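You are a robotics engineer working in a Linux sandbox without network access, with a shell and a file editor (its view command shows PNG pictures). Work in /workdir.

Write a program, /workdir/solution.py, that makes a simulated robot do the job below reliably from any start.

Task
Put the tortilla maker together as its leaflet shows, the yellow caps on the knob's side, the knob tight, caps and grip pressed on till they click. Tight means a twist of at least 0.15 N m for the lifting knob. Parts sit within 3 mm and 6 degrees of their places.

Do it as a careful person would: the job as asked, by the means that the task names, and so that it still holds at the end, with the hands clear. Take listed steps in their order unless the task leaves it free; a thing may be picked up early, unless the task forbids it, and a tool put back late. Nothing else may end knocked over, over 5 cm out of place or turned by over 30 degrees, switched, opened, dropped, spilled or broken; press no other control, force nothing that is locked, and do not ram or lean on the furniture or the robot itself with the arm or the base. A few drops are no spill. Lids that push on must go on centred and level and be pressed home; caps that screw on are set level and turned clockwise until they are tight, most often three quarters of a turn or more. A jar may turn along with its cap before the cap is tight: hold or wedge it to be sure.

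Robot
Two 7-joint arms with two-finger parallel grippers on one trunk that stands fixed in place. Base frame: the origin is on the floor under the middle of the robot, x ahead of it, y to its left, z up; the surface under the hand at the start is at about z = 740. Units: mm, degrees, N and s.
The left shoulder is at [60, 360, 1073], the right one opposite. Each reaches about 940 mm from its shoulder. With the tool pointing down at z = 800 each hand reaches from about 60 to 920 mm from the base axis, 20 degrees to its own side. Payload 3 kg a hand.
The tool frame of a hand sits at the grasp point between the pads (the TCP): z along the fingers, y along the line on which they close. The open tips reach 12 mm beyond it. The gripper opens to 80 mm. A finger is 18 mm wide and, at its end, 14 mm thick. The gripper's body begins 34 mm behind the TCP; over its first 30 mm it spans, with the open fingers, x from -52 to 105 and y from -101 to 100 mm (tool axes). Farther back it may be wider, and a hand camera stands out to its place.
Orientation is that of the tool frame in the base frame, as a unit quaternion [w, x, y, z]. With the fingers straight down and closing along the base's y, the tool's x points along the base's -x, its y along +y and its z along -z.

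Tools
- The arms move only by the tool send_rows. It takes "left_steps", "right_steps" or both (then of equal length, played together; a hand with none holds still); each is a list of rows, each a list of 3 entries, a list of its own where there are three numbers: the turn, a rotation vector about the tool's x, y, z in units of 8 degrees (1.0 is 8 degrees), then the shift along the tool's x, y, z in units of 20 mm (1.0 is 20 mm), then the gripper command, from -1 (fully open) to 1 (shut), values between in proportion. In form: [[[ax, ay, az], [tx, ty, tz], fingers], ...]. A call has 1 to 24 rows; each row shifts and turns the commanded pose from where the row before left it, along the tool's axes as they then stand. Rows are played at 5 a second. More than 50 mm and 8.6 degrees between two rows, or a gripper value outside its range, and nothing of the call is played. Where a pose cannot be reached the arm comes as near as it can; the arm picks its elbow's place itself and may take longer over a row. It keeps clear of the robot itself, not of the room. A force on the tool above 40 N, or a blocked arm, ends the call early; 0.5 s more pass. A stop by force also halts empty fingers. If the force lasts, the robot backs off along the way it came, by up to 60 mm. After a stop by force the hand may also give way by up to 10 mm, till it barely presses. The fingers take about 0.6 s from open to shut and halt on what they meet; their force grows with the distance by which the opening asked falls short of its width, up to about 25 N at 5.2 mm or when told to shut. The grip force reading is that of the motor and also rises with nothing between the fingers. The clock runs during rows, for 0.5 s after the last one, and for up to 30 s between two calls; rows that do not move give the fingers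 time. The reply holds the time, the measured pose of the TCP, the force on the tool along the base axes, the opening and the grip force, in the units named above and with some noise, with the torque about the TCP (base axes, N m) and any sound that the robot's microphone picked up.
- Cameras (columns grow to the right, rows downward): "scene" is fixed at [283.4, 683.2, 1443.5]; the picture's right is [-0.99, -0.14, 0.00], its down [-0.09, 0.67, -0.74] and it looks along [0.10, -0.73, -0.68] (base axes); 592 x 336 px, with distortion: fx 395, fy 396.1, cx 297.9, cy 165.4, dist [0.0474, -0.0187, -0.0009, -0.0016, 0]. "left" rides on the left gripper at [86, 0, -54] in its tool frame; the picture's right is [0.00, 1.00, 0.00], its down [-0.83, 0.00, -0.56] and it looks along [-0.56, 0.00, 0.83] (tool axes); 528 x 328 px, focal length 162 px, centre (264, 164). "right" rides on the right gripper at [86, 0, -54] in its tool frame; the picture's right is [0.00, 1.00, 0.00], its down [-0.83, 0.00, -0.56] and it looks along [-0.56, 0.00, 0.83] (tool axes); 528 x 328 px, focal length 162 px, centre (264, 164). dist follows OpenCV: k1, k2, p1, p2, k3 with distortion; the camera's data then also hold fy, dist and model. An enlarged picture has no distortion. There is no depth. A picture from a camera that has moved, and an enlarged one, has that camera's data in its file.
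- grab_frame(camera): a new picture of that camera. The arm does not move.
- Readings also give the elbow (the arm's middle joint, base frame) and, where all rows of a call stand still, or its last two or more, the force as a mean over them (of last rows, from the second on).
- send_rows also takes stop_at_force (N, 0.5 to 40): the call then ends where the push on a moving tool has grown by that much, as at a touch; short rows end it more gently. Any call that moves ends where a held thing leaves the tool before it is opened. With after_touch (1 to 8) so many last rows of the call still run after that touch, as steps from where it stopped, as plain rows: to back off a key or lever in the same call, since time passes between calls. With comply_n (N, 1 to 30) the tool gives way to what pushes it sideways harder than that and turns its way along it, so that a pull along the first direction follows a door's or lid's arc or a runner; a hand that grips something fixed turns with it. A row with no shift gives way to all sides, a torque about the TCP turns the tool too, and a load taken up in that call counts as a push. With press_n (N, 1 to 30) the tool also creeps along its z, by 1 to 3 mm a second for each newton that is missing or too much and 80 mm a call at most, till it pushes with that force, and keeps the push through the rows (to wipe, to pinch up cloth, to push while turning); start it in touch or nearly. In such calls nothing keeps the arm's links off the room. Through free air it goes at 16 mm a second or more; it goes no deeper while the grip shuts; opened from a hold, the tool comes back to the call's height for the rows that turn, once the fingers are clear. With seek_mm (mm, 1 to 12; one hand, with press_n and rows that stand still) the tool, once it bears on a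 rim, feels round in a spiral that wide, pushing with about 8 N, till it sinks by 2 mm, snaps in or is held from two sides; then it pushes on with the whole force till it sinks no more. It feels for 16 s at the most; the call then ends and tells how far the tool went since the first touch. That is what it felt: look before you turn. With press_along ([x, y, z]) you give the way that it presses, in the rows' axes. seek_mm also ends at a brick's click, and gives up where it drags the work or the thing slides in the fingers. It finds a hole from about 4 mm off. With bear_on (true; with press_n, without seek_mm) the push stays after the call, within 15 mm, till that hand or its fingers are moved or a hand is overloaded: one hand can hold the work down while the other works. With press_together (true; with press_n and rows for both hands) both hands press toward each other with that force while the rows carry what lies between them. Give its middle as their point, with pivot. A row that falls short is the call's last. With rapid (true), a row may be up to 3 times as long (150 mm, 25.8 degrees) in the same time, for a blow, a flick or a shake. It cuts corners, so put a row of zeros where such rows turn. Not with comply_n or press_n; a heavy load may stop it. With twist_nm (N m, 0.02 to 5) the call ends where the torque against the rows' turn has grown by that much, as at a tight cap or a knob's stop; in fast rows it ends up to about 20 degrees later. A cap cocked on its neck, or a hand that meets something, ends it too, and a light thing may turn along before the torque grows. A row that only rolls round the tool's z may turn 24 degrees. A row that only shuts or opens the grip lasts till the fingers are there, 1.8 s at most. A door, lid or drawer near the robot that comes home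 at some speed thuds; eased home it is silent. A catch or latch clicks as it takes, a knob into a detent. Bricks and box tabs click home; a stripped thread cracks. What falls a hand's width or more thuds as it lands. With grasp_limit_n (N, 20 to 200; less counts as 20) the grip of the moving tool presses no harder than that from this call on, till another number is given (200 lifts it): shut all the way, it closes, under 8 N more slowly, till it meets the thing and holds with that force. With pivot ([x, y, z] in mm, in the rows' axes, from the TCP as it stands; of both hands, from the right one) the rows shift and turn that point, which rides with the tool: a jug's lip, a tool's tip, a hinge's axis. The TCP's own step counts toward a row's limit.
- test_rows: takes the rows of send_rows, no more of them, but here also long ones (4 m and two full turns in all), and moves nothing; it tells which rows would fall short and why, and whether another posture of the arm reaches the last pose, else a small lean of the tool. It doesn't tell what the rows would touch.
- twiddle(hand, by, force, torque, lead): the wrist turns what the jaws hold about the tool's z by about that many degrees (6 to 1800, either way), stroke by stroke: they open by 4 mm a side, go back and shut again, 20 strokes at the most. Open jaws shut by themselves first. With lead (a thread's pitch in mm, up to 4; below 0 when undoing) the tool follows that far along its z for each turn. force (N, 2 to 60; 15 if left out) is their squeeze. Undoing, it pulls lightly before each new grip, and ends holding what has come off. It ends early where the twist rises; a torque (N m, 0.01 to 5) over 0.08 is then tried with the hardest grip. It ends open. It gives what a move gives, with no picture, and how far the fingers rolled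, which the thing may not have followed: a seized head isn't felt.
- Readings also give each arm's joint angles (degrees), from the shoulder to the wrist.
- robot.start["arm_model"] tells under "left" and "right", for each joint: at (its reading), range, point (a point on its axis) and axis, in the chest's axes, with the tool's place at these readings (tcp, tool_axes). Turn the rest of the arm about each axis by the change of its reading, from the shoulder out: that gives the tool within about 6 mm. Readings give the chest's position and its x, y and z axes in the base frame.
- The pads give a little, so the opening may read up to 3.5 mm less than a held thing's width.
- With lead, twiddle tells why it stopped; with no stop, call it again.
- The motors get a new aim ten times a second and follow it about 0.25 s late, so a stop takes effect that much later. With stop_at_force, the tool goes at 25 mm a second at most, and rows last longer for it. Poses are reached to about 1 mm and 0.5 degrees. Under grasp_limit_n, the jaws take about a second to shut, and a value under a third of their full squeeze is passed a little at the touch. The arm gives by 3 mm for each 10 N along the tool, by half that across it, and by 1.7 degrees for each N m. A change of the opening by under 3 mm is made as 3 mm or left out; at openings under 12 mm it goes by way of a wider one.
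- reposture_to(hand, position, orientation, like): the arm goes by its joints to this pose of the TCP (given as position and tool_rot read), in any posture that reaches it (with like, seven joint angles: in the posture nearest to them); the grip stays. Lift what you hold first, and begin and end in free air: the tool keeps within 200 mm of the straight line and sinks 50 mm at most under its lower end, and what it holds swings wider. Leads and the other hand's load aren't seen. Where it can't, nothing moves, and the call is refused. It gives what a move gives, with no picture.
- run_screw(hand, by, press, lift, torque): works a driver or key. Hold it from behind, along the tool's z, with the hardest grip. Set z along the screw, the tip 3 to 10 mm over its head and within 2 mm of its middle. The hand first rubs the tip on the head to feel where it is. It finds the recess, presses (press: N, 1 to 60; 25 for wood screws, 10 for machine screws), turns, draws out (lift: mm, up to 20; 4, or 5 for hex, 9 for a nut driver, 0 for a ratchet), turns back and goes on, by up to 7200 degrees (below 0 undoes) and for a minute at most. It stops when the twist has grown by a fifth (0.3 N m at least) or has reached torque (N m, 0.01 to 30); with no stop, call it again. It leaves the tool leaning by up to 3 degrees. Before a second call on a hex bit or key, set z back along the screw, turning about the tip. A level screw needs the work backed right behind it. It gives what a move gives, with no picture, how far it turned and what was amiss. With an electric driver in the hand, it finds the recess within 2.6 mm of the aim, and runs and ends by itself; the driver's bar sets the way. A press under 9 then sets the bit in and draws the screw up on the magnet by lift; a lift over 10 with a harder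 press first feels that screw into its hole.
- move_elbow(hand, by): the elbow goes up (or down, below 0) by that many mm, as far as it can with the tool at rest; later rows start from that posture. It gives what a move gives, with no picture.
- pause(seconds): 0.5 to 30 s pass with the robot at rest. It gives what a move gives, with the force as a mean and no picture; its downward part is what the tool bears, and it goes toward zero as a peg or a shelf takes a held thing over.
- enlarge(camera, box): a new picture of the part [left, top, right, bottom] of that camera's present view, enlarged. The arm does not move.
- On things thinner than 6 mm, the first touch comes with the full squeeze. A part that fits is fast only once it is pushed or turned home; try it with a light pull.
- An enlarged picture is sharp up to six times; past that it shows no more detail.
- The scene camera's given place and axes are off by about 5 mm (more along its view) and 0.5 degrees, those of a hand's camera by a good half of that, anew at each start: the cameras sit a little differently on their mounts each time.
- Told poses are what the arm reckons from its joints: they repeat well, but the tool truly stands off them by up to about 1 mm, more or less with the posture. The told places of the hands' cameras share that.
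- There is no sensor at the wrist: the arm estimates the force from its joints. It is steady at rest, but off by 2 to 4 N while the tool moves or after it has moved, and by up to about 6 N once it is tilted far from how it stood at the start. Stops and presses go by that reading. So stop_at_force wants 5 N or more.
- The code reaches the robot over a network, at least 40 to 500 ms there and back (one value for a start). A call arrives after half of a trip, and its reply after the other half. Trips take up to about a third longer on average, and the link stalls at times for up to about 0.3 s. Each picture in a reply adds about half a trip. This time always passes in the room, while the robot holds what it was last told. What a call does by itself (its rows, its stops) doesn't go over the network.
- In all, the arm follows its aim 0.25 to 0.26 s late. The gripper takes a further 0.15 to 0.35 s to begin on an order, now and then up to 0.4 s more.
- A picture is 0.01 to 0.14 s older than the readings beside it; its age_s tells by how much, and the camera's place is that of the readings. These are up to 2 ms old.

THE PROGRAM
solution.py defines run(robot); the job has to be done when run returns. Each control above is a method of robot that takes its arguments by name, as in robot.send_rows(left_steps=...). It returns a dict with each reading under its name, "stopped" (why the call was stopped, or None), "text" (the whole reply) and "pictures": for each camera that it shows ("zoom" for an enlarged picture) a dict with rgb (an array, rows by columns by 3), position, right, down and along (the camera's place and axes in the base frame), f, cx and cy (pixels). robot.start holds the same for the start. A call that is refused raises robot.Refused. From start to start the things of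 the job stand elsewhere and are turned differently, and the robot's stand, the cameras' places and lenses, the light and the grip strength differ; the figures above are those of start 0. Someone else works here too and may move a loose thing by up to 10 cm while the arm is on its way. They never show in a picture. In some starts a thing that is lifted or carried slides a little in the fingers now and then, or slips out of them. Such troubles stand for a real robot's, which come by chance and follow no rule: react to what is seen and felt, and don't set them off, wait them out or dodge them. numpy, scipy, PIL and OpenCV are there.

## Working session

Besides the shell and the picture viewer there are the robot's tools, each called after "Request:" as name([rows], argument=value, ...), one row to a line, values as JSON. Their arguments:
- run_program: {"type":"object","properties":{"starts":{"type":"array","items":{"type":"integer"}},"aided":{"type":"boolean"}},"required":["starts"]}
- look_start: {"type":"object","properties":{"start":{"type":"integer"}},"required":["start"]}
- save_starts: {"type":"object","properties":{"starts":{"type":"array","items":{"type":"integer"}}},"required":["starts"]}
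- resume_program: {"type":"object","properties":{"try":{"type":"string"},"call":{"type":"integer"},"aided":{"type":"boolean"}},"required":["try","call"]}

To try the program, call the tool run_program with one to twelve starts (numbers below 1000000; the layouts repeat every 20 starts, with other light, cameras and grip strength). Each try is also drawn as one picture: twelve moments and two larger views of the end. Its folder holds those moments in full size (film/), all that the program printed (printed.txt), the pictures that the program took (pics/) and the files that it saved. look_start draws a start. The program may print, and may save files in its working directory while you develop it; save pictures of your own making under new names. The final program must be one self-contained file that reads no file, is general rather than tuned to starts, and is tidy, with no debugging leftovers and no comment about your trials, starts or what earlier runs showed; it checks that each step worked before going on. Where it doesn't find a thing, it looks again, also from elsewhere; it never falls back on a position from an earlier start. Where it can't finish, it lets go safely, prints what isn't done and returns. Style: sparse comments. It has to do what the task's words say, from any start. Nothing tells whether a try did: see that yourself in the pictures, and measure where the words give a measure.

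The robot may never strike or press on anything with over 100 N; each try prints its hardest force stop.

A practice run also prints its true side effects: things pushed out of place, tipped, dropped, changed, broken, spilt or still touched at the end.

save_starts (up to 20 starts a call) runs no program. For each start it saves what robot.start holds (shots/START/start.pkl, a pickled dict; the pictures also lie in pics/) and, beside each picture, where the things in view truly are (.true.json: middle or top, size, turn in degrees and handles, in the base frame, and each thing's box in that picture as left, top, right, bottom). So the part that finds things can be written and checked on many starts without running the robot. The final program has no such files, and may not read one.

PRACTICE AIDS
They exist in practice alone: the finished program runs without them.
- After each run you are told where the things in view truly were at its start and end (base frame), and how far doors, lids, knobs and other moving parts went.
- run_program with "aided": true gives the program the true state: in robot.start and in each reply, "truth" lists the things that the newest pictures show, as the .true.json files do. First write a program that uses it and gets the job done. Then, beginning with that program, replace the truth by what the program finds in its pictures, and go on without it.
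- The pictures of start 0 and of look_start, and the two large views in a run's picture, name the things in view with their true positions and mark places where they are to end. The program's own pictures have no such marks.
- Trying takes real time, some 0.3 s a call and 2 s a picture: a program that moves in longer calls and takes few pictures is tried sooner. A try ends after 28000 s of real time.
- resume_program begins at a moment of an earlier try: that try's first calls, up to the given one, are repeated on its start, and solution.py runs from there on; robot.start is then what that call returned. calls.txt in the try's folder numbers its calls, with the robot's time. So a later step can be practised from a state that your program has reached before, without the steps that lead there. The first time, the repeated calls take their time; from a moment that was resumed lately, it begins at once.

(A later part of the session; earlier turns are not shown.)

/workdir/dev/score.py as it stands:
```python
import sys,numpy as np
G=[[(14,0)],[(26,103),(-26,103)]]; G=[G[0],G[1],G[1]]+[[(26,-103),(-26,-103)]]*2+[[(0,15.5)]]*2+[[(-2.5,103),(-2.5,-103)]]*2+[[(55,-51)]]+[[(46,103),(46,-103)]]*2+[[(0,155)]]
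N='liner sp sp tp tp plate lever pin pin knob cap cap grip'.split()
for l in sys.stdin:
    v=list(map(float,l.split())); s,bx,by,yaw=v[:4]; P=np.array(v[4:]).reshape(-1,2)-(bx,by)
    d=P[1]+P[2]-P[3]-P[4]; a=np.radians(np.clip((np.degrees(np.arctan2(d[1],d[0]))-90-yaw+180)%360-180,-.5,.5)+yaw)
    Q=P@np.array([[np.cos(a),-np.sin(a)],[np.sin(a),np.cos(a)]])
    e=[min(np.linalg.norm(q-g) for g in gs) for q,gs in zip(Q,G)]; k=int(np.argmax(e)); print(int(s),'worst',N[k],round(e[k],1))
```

Request:
run_program(starts=[360,364,366,368,370,371,373,374,375,376,377,378])

```text
start 360: the program ran to its end; ended at 1448 s after 1094 calls; force stops 0; side effects: none; picture: runs/079_start360/film.png
truly, at the start (base frame, mm): tortilla maker base middle [455.0, -65.0, 752.0], turned -90.0 degrees; press liner middle [485.0, -307.0, 751.0], turned 86.0 degrees; short press post middle [302.0, 307.0, 773.0], turned 173.0 degrees; short press post middle [275.0, -84.0, 773.0], turned 129.0 degrees; tall press post middle [257.0, 96.0, 785.0], turned -10.0 degrees; tall press post middle [672.0, 70.0, 785.0], turned -20.0 degrees; pressing plate middle [496.0, 143.0, 762.0], turned -90.0 degrees; press lever middle [542.0, 279.0, 751.0], turned -100.0 degrees; hinge pin middle [283.0, -242.0, 755.0], turned -4.0 degrees; hinge pin middle [323.0, -245.0, 755.0], turned -4.0 degrees; lifting knob middle [332.0, -429.0, 754.0], turned 81.0 degrees; pin cap middle [274.0, -332.0, 755.0], turned -5.0 degrees; pin cap middle [314.0, -335.0, 755.0], turned -5.0 degrees; lever grip middle [361.0, -287.0, 759.0], turned -5.0 degrees; post holder middle [330.0, 147.0, 750.0], turned -90.0 degrees; tortilla maker leaflet middle [804.0, -41.0, 873.0], turned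 -91.0 degrees
truly, at the end (base frame, mm): tortilla maker base middle [455.0, -64.0, 752.0], turned -90.0 degrees; press liner middle [455.0, -78.0, 771.0], turned -90.0 degrees; short press post middle [558.0, -90.0, 781.0], turned 90.0 degrees; short press post middle [558.0, -38.0, 781.0], turned -90.0 degrees; tall press post middle [352.0, -91.0, 793.0], turned 90.0 degrees; tall press post middle [352.0, -39.0, 793.0], turned -90.0 degrees; pressing plate middle [470.0, -65.0, 786.0], turned -90.0 degrees; press lever middle [470.0, -65.0, 820.0], turned -90.0 degrees; hinge pin middle [557.0, -61.0, 797.0], turned -3.0 degrees; hinge pin middle [352.0, -62.0, 820.0], turned -180.0 degrees; lifting knob middle [404.0, -119.0, 798.0], turned -169.0 degrees; pin cap middle [558.0, -110.0, 797.0], turned -174.0 degrees; pin cap middle [352.0, -111.0, 820.0], turned 0.0 degrees; lever grip middle [610.0, -64.0, 820.0], turned 90.0 degrees
Setback with the liner: the liner slipped out of the fingers.
Setback with the lever: the lever slipped out of the fingers.
Setback with the lever: the lever slipped out of the fingers.

start 364: the program ran to its end; ended at 1057 s after 963 calls; force stops 0; side effects: none; picture: runs/079_start364/film.png
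truly, at the start (base frame, mm): tortilla maker base middle [537.0, -55.0, 752.0], turned -91.0 degrees; press liner middle [606.0, -281.0, 751.0], turned 0.0 degrees; short press post middle [377.0, -66.0, 773.0], turned 67.0 degrees; short press post middle [341.0, 308.0, 773.0], turned 114.0 degrees; tall press post middle [364.0, -18.0, 785.0], turned 12.0 degrees; tall press post middle [609.0, 403.0, 785.0], turned -69.0 degrees; pressing plate middle [540.0, 142.0, 762.0], turned -94.0 degrees; press lever middle [614.0, 280.0, 751.0], turned -82.0 degrees; hinge pin middle [382.0, -294.0, 755.0], turned -13.0 degrees; hinge pin middle [421.0, -304.0, 755.0], turned -13.0 degrees; lifting knob middle [614.0, -420.0, 754.0], turned 85.0 degrees; pin cap middle [359.0, -382.0, 755.0], turned -14.0 degrees; pin cap middle [398.0, -392.0, 755.0], turned -14.0 degrees; lever grip middle [452.0, -351.0, 759.0], turned -14.0 degrees; pin rest middle [413.0, -342.0, 747.0], turned -104.0 degrees; post holder middle [380.0, 147.0, 750.0], turned -90.0 degrees
truly, at the end (base frame, mm): tortilla maker base middle [538.0, -56.0, 752.0], turned -92.0 degrees; press liner middle [537.0, -69.0, 771.0], turned -91.0 degrees; short press post middle [641.0, -33.0, 781.0], turned 89.0 degrees; short press post middle [640.0, -85.0, 781.0], turned 88.0 degrees; tall press post middle [434.0, -79.0, 793.0], turned 88.0 degrees; tall press post middle [436.0, -27.0, 793.0], turned -92.0 degrees; pressing plate middle [553.0, -55.0, 786.0], turned -92.0 degrees; press lever middle [553.0, -56.0, 820.0], turned -92.0 degrees; hinge pin middle [640.0, -55.0, 796.0], turned 178.0 degrees; hinge pin middle [435.0, -50.0, 820.0], turned 178.0 degrees; lifting knob middle [485.0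, -108.0, 798.0], turned 165.0 degrees; pin cap middle [433.0, -99.0, 820.0], turned 178.0 degrees; pin cap middle [639.0, -104.0, 796.0], turned -2.0 degrees; lever grip middle [692.0, -60.0, 820.0], turned 88.0 degrees
Setback with the knob: the knob slipped out of the fingers.

start 366: the program ran to its end; ended at 1837 s after 1353 calls; force stops 0; side effects: none; picture: runs/079_start366/film.png
truly, at the start (base frame, mm): tortilla maker base middle [509.0, -61.0, 752.0], turned 89.0 degrees; press liner middle [643.0, -316.0, 751.0], turned -93.0 degrees; short press post middle [429.0, 328.0, 773.0], turned -139.0 degrees; short press post middle [500.0, 248.0, 755.0], turned 94.0 degrees; tall press post middle [374.0, 133.0, 785.0], turned -174.0 degrees; tall press post middle [630.0, 349.0, 785.0], turned -38.0 degrees; pressing plate middle [621.0, 139.0, 762.0], turned -101.0 degrees; press lever middle [608.0, 281.0, 751.0], turned -86.0 degrees; hinge pin middle [410.0, -298.0, 755.0], turned -3.0 degrees; hinge pin middle [450.0, -300.0, 755.0], turned -3.0 degrees; lifting knob middle [721.0, -453.0, 754.0], turned 81.0 degrees; pin cap middle [404.0, -388.0, 755.0], turned -3.0 degrees; pin cap middle [444.0, -390.0, 755.0], turned -3.0 degrees; lever grip middle [489.0, -341.0, 759.0], turned -3.0 degrees; post holder middle [430.0, 147.0, 750.0], turned -90.0 degrees; pin rest middle [450.0, -339.0, 747.0], turned -93.0 degrees
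truly, at the end (base frame, mm): tortilla maker base middle [509.0, -61.0, 752.0], turned 89.0 degrees; press liner middle [509.0, -47.0, 771.0], turned 89.0 degrees; short press post middle [406.0, -86.0, 781.0], turned -91.0 degrees; short press post middle [406.0, -34.0, 781.0], turned 89.0 degrees; tall press post middle [612.0, -36.0, 793.0], turned -91.0 degrees; tall press post middle [611.0, -88.0, 793.0], turned 89.0 degrees; pressing plate middle [493.0, -60.0, 786.0], turned 89.0 degrees; press lever middle [493.0, -60.0, 820.0], turned 89.0 degrees; hinge pin middle [611.0, -65.0, 820.0], turned 179.0 degrees; hinge pin middle [406.0, -62.0, 796.0], turned -1.0 degrees; lifting knob middle [560.0, -6.0, 798.0], turned -9.0 degrees; pin cap middle [612.0, -16.0, 820.0], turned -1.0 degrees; pin cap middle [406.0, -14.0, 796.0], turned -1.0 degrees; lever grip middle [353.0, -59.0, 820.0], turned 89.0 degrees
Setback with the first short post: the short post slipped out of the fingers.
Setback with the first short post: the short post slipped out of the fingers.
Setback with the first short post: the left arm did not arrive (None).
Setback with the second short post: the short post slipped out of the fingers.

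start 368: the program ran to its end; ended at 1084 s after 918 calls; force stops 0; side effects: none; picture: runs/079_start368/film.png
truly, at the start (base frame, mm): tortilla maker base middle [746.0, -76.0, 752.0], turned -89.0 degrees; press liner middle [813.0, -342.0, 751.0], turned -90.0 degrees; short press post middle [560.0, -176.0, 773.0], turned 171.0 degrees; short press post middle [822.0, 328.0, 773.0], turned -142.0 degrees; tall press post middle [596.0, 301.0, 785.0], turned -58.0 degrees; tall press post middle [684.0, 141.0, 758.0], turned 3.0 degrees; pressing plate middle [832.0, 118.0, 762.0], turned -87.0 degrees; press lever middle [851.0, 273.0, 751.0], turned -91.0 degrees; hinge pin middle [624.0, -313.0, 755.0], turned 1.0 degrees; hinge pin middle [664.0, -312.0, 755.0], turned 1.0 degrees; lifting knob middle [922.0, -359.0, 754.0], turned 117.0 degrees; pin cap middle [624.0, -403.0, 755.0], turned 1.0 degrees; pin cap middle [664.0, -403.0, 755.0], turned 1.0 degrees; lever grip middle [705.0, -350.0, 759.0], turned 1.0 degrees; post holder middle [612.0, 134.0, 750.0], turned -98.0 degrees; pin rest middle [666.0, -351.0, 747.0], turned -89.0 degrees
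truly, at the end (base frame, mm): tortilla maker base middle [663.0, -76.0, 752.0], turned -89.0 degrees; press liner middle [664.0, -90.0, 771.0], turned -89.0 degrees; short press post middle [766.0, -101.0, 781.0], turned -89.0 degrees; short press post middle [765.0, -49.0, 781.0], turned 91.0 degrees; tall press post middle [559.0, -52.0, 793.0], turned 91.0 degrees; tall press post middle [560.0, -104.0, 793.0], turned 91.0 degrees; pressing plate middle [678.0, -76.0, 786.0], turned -89.0 degrees; press lever middle [678.0, -77.0, 820.0], turned -89.0 degrees; hinge pin middle [560.0, -75.0, 820.0], turned -179.0 degrees; hinge pin middle [765.0, -73.0, 796.0], turned -179.0 degrees; lifting knob middle [613.0, -132.0, 798.0], turned 180.0 degrees; pin cap middle [560.0, -124.0, 820.0], turned 1.0 degrees; pin cap middle [766.0, -121.0, 796.0], turned -179.0 degrees; lever grip middle [818.0, -75.0, 820.0], turned 91.0 degrees

start 370: the program ran to its end; ended at 1270 s after 1143 calls; force stops 0; side effects: none; picture: runs/079_start370/film.png
truly, at the start (base frame, mm): tortilla maker base middle [530.0, -171.0, 752.0], turned -94.0 degrees; press liner middle [620.0, -393.0, 751.0], turned 101.0 degrees; short press post middle [323.0, 11.0, 773.0], turned 37.0 degrees; short press post middle [322.0, 80.0, 773.0], turned 176.0 degrees; tall press post middle [328.0, -145.0, 785.0], turned -91.0 degrees; tall press post middle [347.0, -98.0, 785.0], turned -8.0 degrees; pressing plate middle [571.0, 45.0, 762.0], turned -81.0 degrees; press lever middle [574.0, 209.0, 751.0], turned -87.0 degrees; hinge pin middle [407.0, -352.0, 755.0], turned -1.0 degrees; hinge pin middle [447.0, -353.0, 755.0], turned -1.0 degrees; lifting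 knob middle [410.0, -549.0, 754.0], turned 168.0 degrees; pin cap middle [403.0, -443.0, 755.0], turned -2.0 degrees; pin cap middle [443.0, -444.0, 755.0], turned -2.0 degrees; lever grip middle [487.0, -393.0, 759.0], turned -2.0 degrees; pin rest middle [448.0, -392.0, 747.0], turned -92.0 degrees; post holder middle [380.0, 47.0, 750.0], turned -90.0 degrees
truly, at the end (base frame, mm): tortilla maker base middle [530.0, -170.0, 752.0], turned -93.0 degrees; press liner middle [529.0, -185.0, 771.0], turned -93.0 degrees; short press post middle [631.0, -203.0, 781.0], turned 87.0 degrees; short press post middle [635.0, -151.0, 781.0], turned 87.0 degrees; tall press post middle [429.0, -139.0, 793.0], turned -93.0 degrees; tall press post middle [426.0, -190.0, 793.0], turned 87.0 degrees; pressing plate middle [546.0, -172.0, 786.0], turned -94.0 degrees; press lever middle [545.0, -172.0, 820.0], turned -94.0 degrees; hinge pin middle [633.0, -174.0, 796.0], turned -4.0 degrees; hinge pin middle [427.0, -162.0, 820.0], turned 176.0 degrees; lifting knob middle [477.0, -223.0, 798.0], turned -77.0 degrees; pin cap middle [630.0, -223.0, 796.0], turned 176.0 degrees; pin cap middle [424.0, -210.0, 820.0], turned -4.0 degrees; lever grip middle [685.0, -181.0, 820.0], turned 86.0 degrees; red tape gun middle [505.0, 417.0, 769.0], turned 5.0 degrees
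truly, parts that move: brown carton right wall turns from 90 (shut) to 0 (open) degrees: 2 at the start, 2 to 2 on the way, 2 at the end; brown carton right bottom flap turns from 90 (shut) to 0 (open) degrees: -0 at the start, -0 to -0 on the way, -0 at the end
Setback with the liner: the liner is not in its place.
Setback with the plate's pin: the pin slipped out of the fingers.
Setback with the lever's pin: the pin slipped out of the fingers.

start 371: the program ran to its end; ended at 1024 s after 915 calls; force stops 0; side effects: none; picture: runs/079_start371/film.png
truly, at the start (base frame, mm): tortilla maker base middle [550.0, -62.0, 752.0], turned -91.0 degrees; press liner middle [642.0, -289.0, 751.0], turned -91.0 degrees; short press post middle [385.0, -214.0, 773.0], turned 25.0 degrees; short press post middle [389.0, -147.0, 773.0], turned 31.0 degrees; tall press post middle [368.0, 217.0, 785.0], turned -119.0 degrees; tall press post middle [388.0, 302.0, 785.0], turned -149.0 degrees; pressing plate middle [634.0, 138.0, 762.0], turned -91.0 degrees; press lever middle [664.0, 275.0, 751.0], turned -79.0 degrees; hinge pin middle [436.0, -300.0, 755.0], turned 0.0 degrees; hinge pin middle [476.0, -301.0, 755.0], turned 0.0 degrees; lifting knob middle [371.0, -386.0, 754.0], turned -142.0 degrees; pin cap middle [433.0, -391.0, 755.0], turned -1.0 degrees; pin cap middle [473.0, -391.0, 755.0], turned -1.0 degrees; lever grip middle [516.0, -340.0, 759.0], turned -1.0 degrees; post holder middle [430.0, 147.0, 750.0], turned -90.0 degrees; pin rest middle [477.0, -339.0, 747.0], turned -91.0 degrees
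truly, at the end (base frame, mm): tortilla maker base middle [548.0, -66.0, 752.0], turned -90.0 degrees; press liner middle [548.0, -80.0, 771.0], turned -90.0 degrees; short press post middle [651.0, -92.0, 781.0], turned 90.0 degrees; short press post middle [651.0, -40.0, 781.0], turned 90.0 degrees; tall press post middle [445.0, -91.0, 793.0], turned 89.0 degrees; tall press post middle [445.0, -39.0, 793.0], turned -91.0 degrees; pressing plate middle [564.0, -66.0, 786.0], turned -90.0 degrees; press lever middle [564.0, -66.0, 820.0], turned -90.0 degrees; hinge pin middle [651.0, -64.0, 796.0], turned 0.0 degrees; hinge pin middle [445.0, -62.0, 820.0], turned 180.0 degrees; lifting knob middle [498.0, -121.0, 798.0], turned -40.0 degrees; pin cap middle [651.0, -113.0, 796.0], turned 180.0 degrees; pin cap middle [445.0, -110.0, 820.0], turned 0.0 degrees; lever grip middle [703.0, -67.0, 820.0], turned 90.0 degrees
Setback with the knob: the knob is not in its place.

start 373: the program ran to its end; ended at 1639 s after 1348 calls; force stops 0; side effects: none; picture: runs/079_start373/film.png
truly, at the start (base frame, mm): tortilla maker base middle [570.0, -109.0, 752.0], turned -86.0 degrees; press liner middle [672.0, -357.0, 751.0], turned -173.0 degrees; short press post middle [396.0, -201.0, 773.0], turned 90.0 degrees; short press post middle [363.0, 20.0, 773.0], turned 53.0 degrees; tall press post middle [370.0, 88.0, 785.0], turned 15.0 degrees; tall press post middle [454.0, 257.0, 785.0], turned 114.0 degrees; pressing plate middle [643.0, 108.0, 762.0], turned -90.0 degrees; press lever middle [635.0, 269.0, 751.0], turned -102.0 degrees; hinge pin middle [420.0, -311.0, 755.0], turned 4.0 degrees; hinge pin middle [460.0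, -308.0, 755.0], turned 4.0 degrees; lifting knob middle [472.0, -515.0, 754.0], turned 169.0 degrees; pin cap middle [425.0, -401.0, 755.0], turned 4.0 degrees; pin cap middle [465.0, -399.0, 755.0], turned 4.0 degrees; lever grip middle [503.0, -344.0, 759.0], turned 4.0 degrees; post holder middle [430.0, 97.0, 750.0], turned -90.0 degrees; pin rest middle [464.0, -347.0, 747.0], turned -86.0 degrees
truly, at the end (base frame, mm): tortilla maker base middle [570.0, -109.0, 752.0], turned -86.0 degrees; press liner middle [570.0, -123.0, 771.0], turned -87.0 degrees; short press post middle [671.0, -76.0, 781.0], turned 94.0 degrees; short press post middle [674.0, -128.0, 781.0], turned 93.0 degrees; tall press post middle [469.0, -141.0, 793.0], turned 93.0 degrees; tall press post middle [465.0, -89.0, 793.0], turned 93.0 degrees; pressing plate middle [586.0, -107.0, 786.0], turned -86.0 degrees; press lever middle [585.0, -107.0, 820.0], turned -86.0 degrees; hinge pin middle [672.0, -100.0, 796.0], turned 3.0 degrees; hinge pin middle [467.0, -112.0, 820.0], turned 4.0 degrees; lifting knob middle [524.0, -166.0, 798.0], turned -66.0 degrees; pin cap middle [675.0, -148.0, 796.0], turned -176.0 degrees; pin cap middle [470.0, -161.0, 820.0], turned 4.0 degrees; lever grip middle [724.0, -98.0, 820.0], turned 94.0 degrees
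truly, parts that move: brown carton right wall turns from 90 (shut) to 0 (open) degrees: 2 at the start, 2 to 2 on the way, 2 at the end; brown carton right bottom flap turns from 90 (shut) to 0 (open) degrees: -0 at the start, -0 to -0 on the way, -0 at the end
Setback with the plate's pin: the pin slipped out of the fingers.
Setback with the plate's pin: no way to bring the pin to its place.
Setback with the plate's pin: no way to bring the pin to its place.
Setback with the lever's pin: the pin has slid too far in the fingers.
Setback with the lever's pin: the pin slipped out of the fingers.
Setback with the lever's pin: the pin slipped out of the fingers.
Setback with the lever's pin: no way to bring the pin to its place.

start 374: the program ran to its end; ended at 1193 s after 1016 calls; force stops 0; side effects: none; picture: runs/079_start374/film.png
truly, at the start (base frame, mm): tortilla maker base middle [548.0, -140.0, 752.0], turned -88.0 degrees; press liner middle [698.0, -350.0, 751.0], turned -93.0 degrees; short press post middle [382.0, 64.0, 773.0], turned 56.0 degrees; short press post middle [345.0, 170.0, 773.0], turned 23.0 degrees; tall press post middle [466.0, -16.0, 785.0], turned -41.0 degrees; tall press post middle [377.0, -171.0, 785.0], turned 113.0 degrees; pressing plate middle [604.0, 89.0, 762.0], turned -92.0 degrees; press lever middle [602.0, 287.0, 751.0], turned -116.0 degrees; hinge pin middle [388.0, -342.0, 755.0], turned -4.0 degrees; hinge pin middle [428.0, -345.0, 755.0], turned -4.0 degrees; lifting knob middle [485.0, -533.0, 754.0], turned 45.0 degrees; pin cap middle [380.0, -432.0, 755.0], turned -4.0 degrees; pin cap middle [420.0, -435.0, 755.0], turned -4.0 degrees; lever grip middle [466.0, -386.0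, 759.0], turned -4.0 degrees; pin rest middle [427.0, -383.0, 747.0], turned -94.0 degrees; post holder middle [430.0, 97.0, 750.0], turned -90.0 degrees
truly, at the end (base frame, mm): tortilla maker base middle [549.0, -142.0, 752.0], turned -89.0 degrees; press liner middle [548.0, -155.0, 771.0], turned -89.0 degrees; short press post middle [652.0, -166.0, 781.0], turned -89.0 degrees; short press post middle [651.0, -114.0, 781.0], turned -89.0 degrees; tall press post middle [446.0, -117.0, 793.0], turned -90.0 degrees; tall press post middle [446.0, -169.0, 793.0], turned 90.0 degrees; pressing plate middle [564.0, -142.0, 786.0], turned -89.0 degrees; press lever middle [564.0, -142.0, 820.0], turned -89.0 degrees; hinge pin middle [651.0, -138.0, 796.0], turned 0.0 degrees; hinge pin middle [446.0, -140.0, 820.0], turned 0.0 degrees; lifting knob middle [498.0, -198.0, 798.0], turned 148.0 degrees; pin cap middle [446.0, -189.0, 820.0], turned 2.0 degrees; pin cap middle [652.0, -186.0, 796.0], turned -179.0 degrees; lever grip middle [704.0, -139.0, 820.0], turned 91.0 degrees
truly, parts that move: brown carton right wall turns from 90 (shut) to 0 (open) degrees: 2 at the start, 2 to 2 on the way, 2 at the end; brown carton right bottom flap turns from 90 (shut) to 0 (open) degrees: -0 at the start, -0 to -0 on the way, -0 at the end
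Setback with the first tall post: the tall post slipped out of the fingers.
Setback with the knob: something has been moved.

start 375: the program ran to its end; ended at 1032 s after 869 calls; force stops 0; side effects: none; picture: runs/079_start375/film.png
truly, at the start (base frame, mm): tortilla maker base middle [667.0, -90.0, 752.0], turned -89.0 degrees; press liner middle [731.0, -293.0, 751.0], turned -77.0 degrees; short press post middle [456.0, 80.0, 773.0], turned -67.0 degrees; short press post middle [586.0, 269.0, 773.0], turned -79.0 degrees; tall press post middle [473.0, -84.0, 785.0], turned 171.0 degrees; tall press post middle [488.0, -15.0, 785.0], turned -4.0 degrees; pressing plate middle [740.0, 118.0, 762.0], turned -99.0 degrees; press lever middle [792.0, 301.0, 751.0], turned -83.0 degrees; hinge pin middle [479.0, -281.0, 755.0], turned 12.0 degrees; hinge pin middle [518.0, -273.0, 755.0], turned 12.0 degrees; lifting knob middle [668.0, -440.0, 754.0], turned -163.0 degrees; pin cap middle [495.0, -370.0, 755.0], turned 11.0 degrees; pin cap middle [535.0, -362.0, 755.0], turned 11.0 degrees; lever grip middle [566.0, -303.0, 759.0], turned 11.0 degrees; post holder middle [530.0, 147.0, 750.0], turned -90.0 degrees; pin rest middle [528.0, -310.0, 747.0], turned -79.0 degrees
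truly, at the end (base frame, mm): tortilla maker base middle [640.0, -90.0, 752.0], turned -89.0 degrees; press liner middle [640.0, -103.0, 771.0], turned -89.0 degrees; short press post middle [743.0, -115.0, 781.0], turned -90.0 degrees; short press post middle [743.0, -63.0, 781.0], turned -89.0 degrees; tall press post middle [538.0, -117.0, 793.0], turned -90.0 degrees; tall press post middle [537.0, -65.0, 793.0], turned 90.0 degrees; pressing plate middle [655.0, -90.0, 786.0], turned -90.0 degrees; press lever middle [656.0, -90.0, 820.0], turned -89.0 degrees; hinge pin middle [743.0, -86.0, 796.0], turned 0.0 degrees; hinge pin middle [537.0, -88.0, 820.0], turned 1.0 degrees; lifting knob middle [590.0, -146.0, 798.0], turned -63.0 degrees; pin cap middle [538.0, -137.0, 820.0], turned 1.0 degrees; pin cap middle [743.0, -135.0, 796.0], turned -179.0 degrees; lever grip middle [795.0, -88.0, 820.0], turned 91.0 degrees

start 376: the program ran to its end; ended at 1217 s after 970 calls; force stops 0; side effects: none; picture: runs/079_start376/film.png
truly, at the start (base frame, mm): tortilla maker base middle [670.0, -78.0, 752.0], turned -90.0 degrees; press liner middle [734.0, -387.0, 751.0], turned -175.0 degrees; short press post middle [612.0, 78.0, 750.0], turned 17.0 degrees; short press post middle [475.0, 46.0, 773.0], turned 124.0 degrees; tall press post middle [491.0, 162.0, 785.0], turned 133.0 degrees; tall press post middle [510.0, -48.0, 785.0], turned 100.0 degrees; pressing plate middle [754.0, 117.0, 762.0], turned -89.0 degrees; press lever middle [769.0, 304.0, 751.0], turned -115.0 degrees; hinge pin middle [517.0, -250.0, 755.0], turned 4.0 degrees; hinge pin middle [557.0, -247.0, 755.0], turned 4.0 degrees; lifting knob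 middle [475.0, -481.0, 754.0], turned 32.0 degrees; pin cap middle [522.0, -340.0, 755.0], turned 4.0 degrees; pin cap middle [562.0, -337.0, 755.0], turned 4.0 degrees; lever grip middle [601.0, -283.0, 759.0], turned 4.0 degrees; pin rest middle [562.0, -285.0, 747.0], turned -86.0 degrees; post holder middle [552.0, 133.0, 750.0], turned -88.0 degrees
truly, at the end (base frame, mm): tortilla maker base middle [635.0, -80.0, 752.0], turned -91.0 degrees; press liner middle [636.0, -94.0, 771.0], turned -91.0 degrees; short press post middle [737.0, -108.0, 781.0], turned 89.0 degrees; short press post middle [739.0, -56.0, 781.0], turned 89.0 degrees; tall press post middle [533.0, -52.0, 793.0], turned 89.0 degrees; tall press post middle [532.0, -104.0, 793.0], turned 89.0 degrees; pressing plate middle [650.0, -80.0, 786.0], turned -91.0 degrees; press lever middle [651.0, -80.0, 820.0], turned -91.0 degrees; hinge pin middle [738.0, -79.0, 796.0], turned 179.0 degrees; hinge pin middle [532.0, -75.0, 820.0], turned 179.0 degrees; lifting knob middle [584.0, -134.0, 798.0], turned 124.0 degrees; pin cap middle [531.0, -123.0, 820.0], turned -1.0 degrees; pin cap middle [737.0, -127.0, 796.0], turned 179.0 degrees; lever grip middle [790.0, -83.0, 820.0], turned 89.0 degrees

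start 377: the program ran to its end; ended at 1238 s after 1000 calls; force stops 0; side effects: none; picture: runs/079_start377/film.png
truly, at the start (base frame, mm): tortilla maker base middle [396.0, -76.0, 752.0], turned -95.0 degrees; press liner middle [537.0, -383.0, 751.0], turned -105.0 degrees; short press post middle [579.0, -72.0, 773.0], turned -95.0 degrees; short press post middle [205.0, 260.0, 773.0], turned -98.0 degrees; tall press post middle [217.0, 41.0, 785.0], turned -59.0 degrees; tall press post middle [601.0, 356.0, 785.0], turned -47.0 degrees; pressing plate middle [497.0, 154.0, 762.0], turned -98.0 degrees; press lever middle [331.0, 324.0, 751.0], turned -89.0 degrees; hinge pin middle [293.0, -265.0, 755.0], turned -6.0 degrees; hinge pin middle [333.0, -270.0, 755.0], turned -6.0 degrees; lifting knob middle [230.0, -164.0, 754.0], turned 155.0 degrees; pin cap middle [281.0, -355.0, 755.0], turned -7.0 degrees; pin cap middle [321.0, -360.0, 755.0], turned -7.0 degrees; lever grip middle [369.0, -313.0, 759.0], turned -7.0 degrees; tortilla maker leaflet middle [743.0, -33.0, 873.0], turned -89.0 degrees; pin rest middle [330.0, -308.0, 747.0], turned -97.0 degrees
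truly, at the end (base frame, mm): tortilla maker base middle [396.0, -76.0, 752.0], turned -95.0 degrees; press liner middle [395.0, -91.0, 771.0], turned -95.0 degrees; short press post middle [500.0, -59.0, 781.0], turned 85.0 degrees; short press post middle [496.0, -111.0, 781.0], turned 85.0 degrees; tall press post middle [291.0, -94.0, 793.0], turned -95.0 degrees; tall press post middle [296.0, -42.0, 793.0], turned -95.0 degrees; pressing plate middle [411.0, -78.0, 786.0], turned -95.0 degrees; press lever middle [411.0, -78.0, 820.0], turned -95.0 degrees; hinge pin middle [294.0, -66.0, 820.0], turned -5.0 degrees; hinge pin middle [498.0, -82.0, 796.0], turned -5.0 degrees; lifting knob middle [340.0, -127.0, 798.0], turned -24.0 degrees; pin cap middle [494.0, -131.0, 796.0], turned -5.0 degrees; pin cap middle [290.0, -114.0, 820.0], turned 175.0 degrees; lever grip middle [550.0, -89.0, 820.0], turned 85.0 degrees
Setback with the second short post: the fingers missed the short post.

start 378: the program ran to its end; ended at 1112 s after 887 calls; force stops 0; side effects: none; picture: runs/079_start378/film.png
truly, at the start (base frame, mm): tortilla maker base middle [631.0, -56.0, 752.0], turned 92.0 degrees; press liner middle [741.0, -256.0, 751.0], turned -82.0 degrees; short press post middle [465.0, 102.0, 773.0], turned -131.0 degrees; short press post middle [775.0, 356.0, 773.0], turned 178.0 degrees; tall press post middle [807.0, -114.0, 785.0], turned -144.0 degrees; tall press post middle [472.0, 225.0, 785.0], turned 157.0 degrees; pressing plate middle [691.0, 166.0, 762.0], turned -94.0 degrees; press lever middle [698.0, 287.0, 751.0], turned -90.0 degrees; hinge pin middle [516.0, -245.0, 755.0], turned 9.0 degrees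; hinge pin middle [555.0, -240.0, 755.0], turned 9.0 degrees; lifting knob middle [686.0, -414.0, 754.0], turned -32.0 degrees; pin cap middle [527.0, -335.0, 755.0], turned 8.0 degrees; pin cap middle [567.0, -330.0, 755.0], turned 8.0 degrees; lever grip middle [602.0, -272.0, 759.0], turned 8.0 degrees; pin rest middle [563.0, -278.0, 747.0], turned -82.0 degrees; post holder middle [530.0, 147.0, 750.0], turned -90.0 degrees
truly, at the end (base frame, mm): tortilla maker base middle [630.0, -56.0, 752.0], turned 92.0 degrees; press liner middle [629.0, -42.0, 771.0], turned 92.0 degrees; short press post middle [527.0, -33.0, 781.0], turned -88.0 degrees; short press post middle [528.0, -85.0, 781.0], turned -88.0 degrees; tall press post middle [734.0, -78.0, 793.0], turned -88.0 degrees; tall press post middle [732.0, -26.0, 793.0], turned 92.0 degrees; pressing plate middle [615.0, -55.0, 786.0], turned 92.0 degrees; press lever middle [615.0, -56.0, 820.0], turned 92.0 degrees; hinge pin middle [733.0, -55.0, 820.0], turned -178.0 degrees; hinge pin middle [528.0, -61.0, 796.0], turned 2.0 degrees; lifting knob middle [678.0, 2.0, 798.0], turned 52.0 degrees; pin cap middle [526.0, -13.0, 796.0], turned 2.0 degrees; pin cap middle [732.0, -7.0, 820.0], turned 2.0 degrees; lever grip middle [475.0, -61.0, 820.0], turned 92.0 degrees
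```

```bash
cd /workdir && python3 dev/score.py <<'E'
360 455 -64 -90 455 -78 558 -90 558 -38 352 -91 352 -39 470 -65 470 -65 557 -61 352 -62 404 -119 558 -110 352 -111 610 -64
364 538 -56 -92 537 -69 641 -33 640 -85 434 -79 436 -27 553 -55 553 -56 640 -55 435 -50 485 -108 433 -99 639 -104 692 -60
366 509 -61 89 509 -47 406 -86 406 -34 612 -36 611 -88 493 -60 493 -60 611 -65 406 -62 560 -6 612 -16 406 -14 353 -59
368 663 -76 -89 664 -90 766 -101 765 -49 559 -52 560 -104 678 -76 678 -77 560 -75 765 -73 613 -132 560 -124 766 -121 818 -75
370 530 -170 -93 529 -185 631 -203 635 -151 429 -139 426 -190 546 -172 545 -172 633 -174 427 -162 477 -223 630 -223 424 -210 685 -181
371 548 -66 -90 548 -80 651 -92 651 -40 445 -91 445 -39 564 -66 564 -66 651 -64 445 -62 498 -121 651 -113 445 -110 703 -67
373 570 -109 -86 570 -123 671 -76 674 -128 469 -141 465 -89 586 -107 585 -107 672 -100 467 -112 524 -166 675 -148 470 -161 724 -98
374 549 -142 -89 548 -155 652 -166 651 -114 446 -117 446 -169 564 -142 564 -142 651 -138 446 -140 498 -198 446 -189 652 -186 704 -139
375 640 -90 -89 640 -103 743 -115 743 -63 538 -117 537 -65 655 -90 656 -90 743 -86 537 -88 590 -146 538 -137 743 -135 795 -88
376 635 -80 -91 636 -94 737 -108 739 -56 533 -52 532 -104 650 -80 651 -80 738 -79 532 -75 584 -134 531 -123 737 -127 790 -83
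377 396 -76 -95 395 -91 500 -59 496 -111 291 -94 296 -42 411 -78 411 -78 294 -66 498 -82 340 -127 494 -131 290 -114 550 -89
378 630 -56 92 629 -42 527 -33 528 -85 734 -78 732 -26 615 -55 615 -56 733 -55 528 -61 678 2 526 -13 732 -7 475 -61
E
for s in runs/079_start*; do echo "$s snaps: $(grep -ci snap $s/calls.txt) twiddles: $(grep -c twiddle $s/calls.txt)"; done; tail -3 runs/079_start373/calls.txt; grep -n "def fit_knob" -A60 solution.py; cmp solution.py dev/final_v7.py && echo same
```

```text
360 worst plate 1.2
364 worst pin 1.8
366 worst grip 1.1
368 worst pin 1.4
370 worst knob 1.7
371 worst cap 1.5
373 worst knob 1.8
374 worst liner 1.6
375 worst liner 1.0
376 worst liner 1.3
377 worst pin 1.1
378 worst knob 1.7
runs/079_start360 snaps: 0 twiddles: 0
runs/079_start364 snaps: 0 twiddles: 0
runs/079_start366 snaps: 0 twiddles: 0
runs/079_start368 snaps: 0 twiddles: 0
runs/079_start370 snaps: 0 twiddles: 0
runs/079_start371 snaps: 0 twiddles: 0
runs/079_start373 snaps: 0 twiddles: 0
runs/079_start374 snaps: 0 twiddles: 0
runs/079_start375 snaps: 0 twiddles: 0
runs/079_start376 snaps: 0 twiddles: 0
runs/079_start377 snaps: 0 twiddles: 0
runs/079_start378 snaps: 0 twiddles: 0
1346 1636.0 s send_rows
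1347 1636.8 s send_rows
1348 1639.3 s reposture_to
2187:def fit_knob(world):
2188-    goal, plate = world.base.pose @ STUD, world.all("plate")[0]
2189-    strokes = {arm: best_stroke(arm, goal) for arm in world.arms.values()}
2190-
2191-    def begins_stroke(grasp, pose):
2192-        yaw, way = strokes[grasp.arm]
2193-        return way > 40 and angle(pose @ grasp.tool, goal @ pinch((0, 0, 0), yaw)) < 5
2194-
2195-    if knob := started(world, "knob", STUD, Z, 9):
2196-        arm = max(strokes, key=lambda a: strokes[a][1])
2197-        close_on(knob, Grasp(arm, pinch((0, 0, 24), strokes[arm][0]), 28, 0, start=shift(knob.pose[:3, 3] - goal[:3, 3]) @ goal))
2198-    else:
2199-        grasp, seat = fetch(world, Task("knob", [STUD @ turn(Z, a) for a in range(0, 360, 10)], 30 * Z, filter=begins_stroke))
2200-        arm, knob = grasp.arm, grasp.arm.held
2201-        align(arm, seat, 16 * Z, (0, 0, -5), (plate, (55, -51, 31), (55, -51, 55)))
2202-        lower(arm, 13, 6, 5.5)
2203-        knob.pose, arm.held = arm.pose @ arm.hold, None
2204-    tighten(arm, knob.pose[2, 3] - (world.base.pose @ STUD)[2, 3])
2205-    knob.pose = goal
2206-    release(arm, 28)
2207-    arm.rest()
2208-    plate.pose = refit(world, [arm.look(plate.points)], plate, FLAT)[0]
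2209-    knob.pose = plate.pose @ raised(STUD, -LEVELS["plate"])
2210-    check_seat(arm, knob, inv(world.base.pose) @ knob.pose, 3.5, 6)
2211-    knob.pose = world.base.pose @ STUD
2212-
2213-
2214-def props(arm, point, direction, besides, ignore=()):
2215-    """The ways to push on a point with the side of the shut fingers, beside these postures of the other arm: costs and poses."""
2216-    options, effort = [], lambda T: max(arm.effort(T, 0, ignore, q) for q in besides if q is not None)
2217-    for sense, tilt, roll in itertools.product((1, -1), (0, 15, 30, 42), span(30, 15)):
2218-        T = shift(point) @ turn(direction, roll) @ pinch((0, 0, 0), heading(sense * direction), -sense * tilt)
2219-        T = shift(-12 * direction) @ T @ shift(9 * sense, 0, -10 if tilt else -4)
2220-        cost = effort(shift(7 * direction) @ T) + ((tilt - 15) / 15) ** 2 + (roll / 20) ** 2
2221-        if np.isfinite(cost):
2222-            cost += (effort(T) + effort(raised(T, 40))) / 2
2223-        options.append((cost, T))
2224-    return sorted(options, key=lambda o: o[0])
2225-
2226-
2227-def prop(arm, point, direction, ahead=None):
2228-    """Sets the shut fingers against a point. ahead is a posture that the other arm has yet to take."""
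2229-    arm.fingers(0)
2230-    for cost, T in props(arm, point, direction, [arm.other.read("joint angles"), ahead]):
2231-        if np.isfinite(cost) and arm.has_route(T):
2232-            arm.travel(T)
2233-            return advance(arm, 13 * direction, 6, 10)
2234-    raise Failed(f"no way for the {arm.side} hand to push")
2235-
2236-
2237-def squeeze(arm, direction):
2238-    """Presses both hands toward each other, harder and harder, till what lies between them snaps."""
2239-    world, helper = arm.world, arm.other
2240-    apart = distance(arm.pose, helper.pose)
2241-    for _ in range(16):
2242-        pushes = np.array([-arm.read("force"), helper.read("force")]) @ direction
2243-        if "snap" in world.heard or pushes.min() > 29 or pushes.max() > 34 or distance(arm.pose, helper.pose) < apart - 12:
2244-            break
2245-        uneven = np.clip(0.15 * (pushes[1] - pushes[0]), -1.5, 1.5)
2246-        steps = {arm: uneven + 1.8, helper: uneven - 1.8}
2247-        world.play({hand: between(hand.aim, shift(step * direction) @ hand.aim, 2) for hand, step in steps.items()})
same
```

View /workdir/runs/079_start373/film.png

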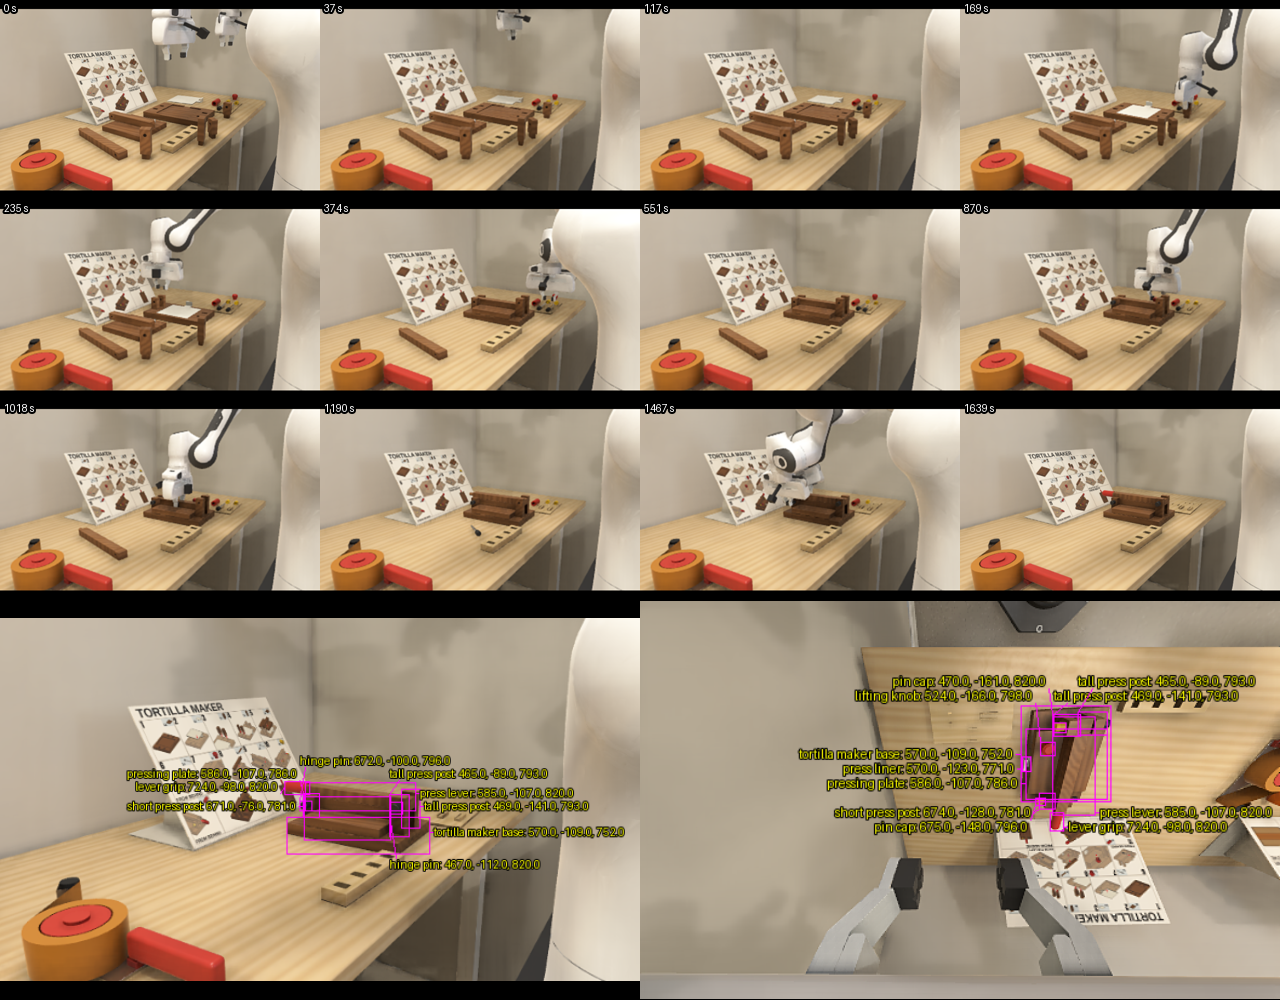

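```bash
cd /workdir && sed -n '/^def tighten/,/^def fit_knob/p' solution.py; sed -n '2247,2410p' solution.py; grep -c "slipped out" runs/079_start*/printed.txt; grep -l "Not done" runs/079_start*/printed.txt; grep -n "open(\|pickle\|DEV\|^import\|^from" solution.py
```

```text
def tighten(arm, turns):
    """Screws the knob down in strokes till the fingers feel a lasting twist against them."""
    world, top = arm.world, arm.aim
    way = best_stroke(arm, world.base.pose @ STUD)[1]
    idle, felt = [arm.read("wrist_torque")[2]], [0.0]

    def roll(degrees, step, **options):
        path = between(arm.aim, backed(arm.aim, -degrees / 200) @ turn(Z, degrees), int(np.ceil(abs(degrees) / step)))
        world.play({arm: path}, **options)
        return arm.read("wrist_torque")[2] - np.mean(idle)

    for turned in np.arange(0, turns + 3, way / 360):
        if turned < turns - 1.5:
            roll(way, 22 if turned else 8, twist_nm=0.35)
        while turned >= turns - 1.5 and angle(arm.aim, top) < way - 20:
            felt.append(roll(15, 8))
            if felt[-1] > 0.2 or np.mean(felt[-2:]) > 0.13:
                twist = np.mean([roll(1.5, 1) for _ in range(8)])
                if twist > 0.18:
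                    return
        arm.fingers(28 + SLACK)
        roll(-angle(arm.aim, top), 22)
        top = backed(top, -way / 360 * (turned < turns))
        arm.go(top)
        idle.append(arm.read("wrist_torque")[2])
        arm.fingers(0)
        if not 24 < arm.gap < 30:
            break
    raise Failed("the knob does not get tight")


def started(world, kind, seat, direction, reach):
    """The loose part, if any, that is on its way into the seat already. It is taken to be in line with that seat."""
    for thing in world.loose(kind):
        out = (inv(world.base.pose) @ thing.pose - seat)[:3, 3] @ direction
        in_line = world.base.pose @ shift(max(out, 0) * direction) @ seat
        if out < reach and alike(kind, thing.pose, in_line, 9, 15):
            thing.pose = in_line
            return thing
    return None


def fit_knob(world):
        world.play({hand: between(hand.aim, shift(step * direction) @ hand.aim, 2) for hand, step in steps.items()})
    world.play({hand: between(hand.aim, hand.pose, 5) for hand in (arm, helper)})


def withdraw(arm, direction):
    arm.go(shift(-8 * direction) @ arm.aim, 30)
    arm.go(raised(shift(-12 * direction) @ arm.aim, 45), 80)


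def push_fit(world, kind, seat, anchor, mate, back):
    """Slides a cap or the grip onto its mate and presses it home, while the other hand backs the mate."""
    length, depth = PUSH_FITS[kind]
    out, costs = seat[:3, 0], {}
    inward = -world.base.pose[:3, :3] @ out
    if any(t.seated and distance(t.pose, world.base.pose @ seat) < 8 for t in world.all(kind)):
        return

    def backing(grasp, goal):
        q = grasp.arm.chain.solve(goal @ grasp.tool)[0]
        key = (grasp.arm, *np.round(q / 10))
        if key not in costs:
            before = grasp.arm.chain.solve(shift(-(depth + 20) * inward) @ goal @ grasp.tool)[0]
            costs[key] = props(grasp.arm.other, apply(mate.pose, back), -inward, [q, before], world.loose(kind))[0][0]
        return costs[key]

    world.heard = ""
    if thing := started(world, kind, seat, out, depth - 3):
        grasp = easiest(world, thing, backing)
        arm = grasp.arm
        close_on(thing, grasp, loose=False)
        arm.hold = inv(arm.aim) @ thing.pose
        prop(arm.other, apply(mate.pose, back), -inward)
    else:
        grasp, seat = fetch(world, Task(kind, [seat @ roll for roll in ROLLS], (depth + 20) * out, extra=backing))
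        arm, thing = grasp.arm, grasp.arm.held
        at_goal = arm.chain.solve(grasp.goal @ grasp.tool, arm.read("joint angles"))[0]
        prop(arm.other, apply(mate.pose, back), -inward, at_goal)
        align(arm, seat, (depth + 12) * out, (-8, 0, 0), anchor)
        slide_on(arm, inward, depth)
    thing.pose, arm.held = arm.pose @ arm.hold, None
    squeeze(arm, inward)
    thing.pose, thing.seated = world.base.pose @ seat, "snap" in world.heard
    release(arm, grasp.width)
    if not thing.seated:
        prop(arm, apply(thing.pose, (length + 2) * X), inward)
        squeeze(arm, inward)
        thing.seated = "snap" in world.heard
        withdraw(arm, inward)
    withdraw(arm.other, -inward)
    arm.other.park()
    if not thing.seated:
        raise Failed(f"the {kind} did not click")
    arm.rest()
    see_base(world, [arm.look(world.base.points)])


def slide_on(arm, inward, depth):
    """From 12 mm before the mate's end, slides the held part over it, trying a little aside where it catches."""
    start, axes, backed_at = shift(9 * inward) @ arm.aim, (arm.aim @ arm.hold)[:3, :3], arm.other.pose
    for aside in 1.8 * SPIRAL:
        arm.go(shift(axes @ aside) @ start, 15)
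        left = advance(arm, (depth + 0.5) * inward, 7, 8) + (arm.other.pose - backed_at)[:3, 3] @ inward
        if left < depth / 2 - 2:
            return
    raise Failed(f"the {arm.held.kind} does not go on")


def fit_cap(world, hinge):
    y, z = HINGES[hinge]
    push_fit(world, "cap", shift(37.5, y, z), post_anchor(world, 1, y, z), nearest(world, (-3, y, z)), (0, 0, 0))


def fit_grip(world):
    lever = world.all("lever")[0]
    push_fit(world, "grip", shift(0, 125, 80) @ turn(Z, 90), (lever, (0, 149, 11), (0, 149, 80)), lever, (0, -118, 11))


def get_ready(world):
    for arm in world.arms.values():
        arm.park()
        arm.calibrate()
    survey(world, afresh=True)


TRIES = 12
STEPS = [
    ("finding the parts", get_ready),
    ("the liner", fit_liner),
    ("the first short post", fit_post, "short post", 103),
    ("drawing the base into reach", draw_base_near),
    ("the second short post", fit_post, "short post", 103),
    ("the first tall post", fit_post, "tall post", -103), ("the second tall post", fit_post, "tall post", -103),
    ("drawing the base into reach", draw_base_near),
    ("the plate", fit_plate), ("the plate's pin", fit_pin, "plate"),
    ("the knob", fit_knob), ("straightening the plate", true_up, "plate"),
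    ("the lever", fit_lever), ("the lever's pin", fit_pin, "lever"),
    ("the first cap", fit_cap, "plate"), ("the second cap", fit_cap, "lever"),
    ("the grip", fit_grip), ("straightening the lever", true_up, "lever"),
]


def put_away(arm):
    """Draws a held part back from the work and lays it on the table."""
    world, thing = arm.world, arm.held
    if arm.entry is not None and arm.line(arm.entry, 15, stop_at_force=7):
        return release(arm, arm.gap)
    grasp = Grasp(arm, inv(arm.hold), arm.gap, 0, goal=arm.origin)
    try:
        return set_down(arm, plan_stopover(world, None, thing, [grasp]) or grasp)
    except Failed:
        if not arm.held:
            raise
    spot = (free_spots(world, thing) + [apply(arm.origin, thing.shape.middle)])[0]
    arm.travel(shift(*(spot - arm.aim[:3, 3])[:2], TABLE + min(thing.shape.size + 20, 150) - arm.aim[2, 3]) @ arm.aim)
    advance(arm, (TABLE + 14 - arm.aim[2, 3]) * Z, 6, 15)
    return release(arm, arm.gap)


def retire(arm):
    if arm.held:
        put_away(arm)
    arm.park()


def clear_hands(world):
    """Frees both hands and takes them away from the work."""
    first, second = sorted(world.arms.values(), key=lambda a: a.held is not None)
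    for arm in (first, second):
        arm.line(arm.pose, 30)
        if not arm.held and arm.room(arm.pose) < 14:
            release(arm, arm.gap if arm.opening == 0 and arm.gap > 3 else arm.opening - SLACK)
    try:
        retire(first)
    finally:
        retire(second)


def persist(world, name, step, *arguments):
    """Tries a step several times, clearing the hands and looking over the table anew in between. Returns whether it worked."""
    world.misses = []
    for attempt in range(TRIES):
        try:
            if attempt:
                clear_hands(world)
            if attempt and step is not get_ready:
                survey(world)
            step(world, *arguments)
            return True
        except (Failed, world.robot.Refused) as error:
            print(f"Setback with {name}: {error}.")
    return False


def run(robot):
    world, todo = World(robot), list(STEPS)
    while todo and persist(world, *todo[0]):
        todo.pop(0)
    if todo:
        print(f"Not done: {', '.join(step[0] for step in todo)}.")
    for _ in range(3):
        try:
            return clear_hands(world)
        except (Failed, robot.Refused) as error:
            print(f"The hands are not clear yet: {error}.")
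runs/079_start360/printed.txt:3
runs/079_start364/printed.txt:1
runs/079_start366/printed.txt:3
runs/079_start368/printed.txt:0
runs/079_start370/printed.txt:2
runs/079_start371/printed.txt:0
runs/079_start373/printed.txt:3
runs/079_start374/printed.txt:1
runs/079_start375/printed.txt:0
runs/079_start376/printed.txt:0
runs/079_start377/printed.txt:0
runs/079_start378/printed.txt:0
2:import dataclasses
3:import functools
4:import itertools
6:import cv2
7:import numpy as np
8:from scipy.cluster.hierarchy import fclusterdata
9:from scipy.spatial.transform import Rotation
```

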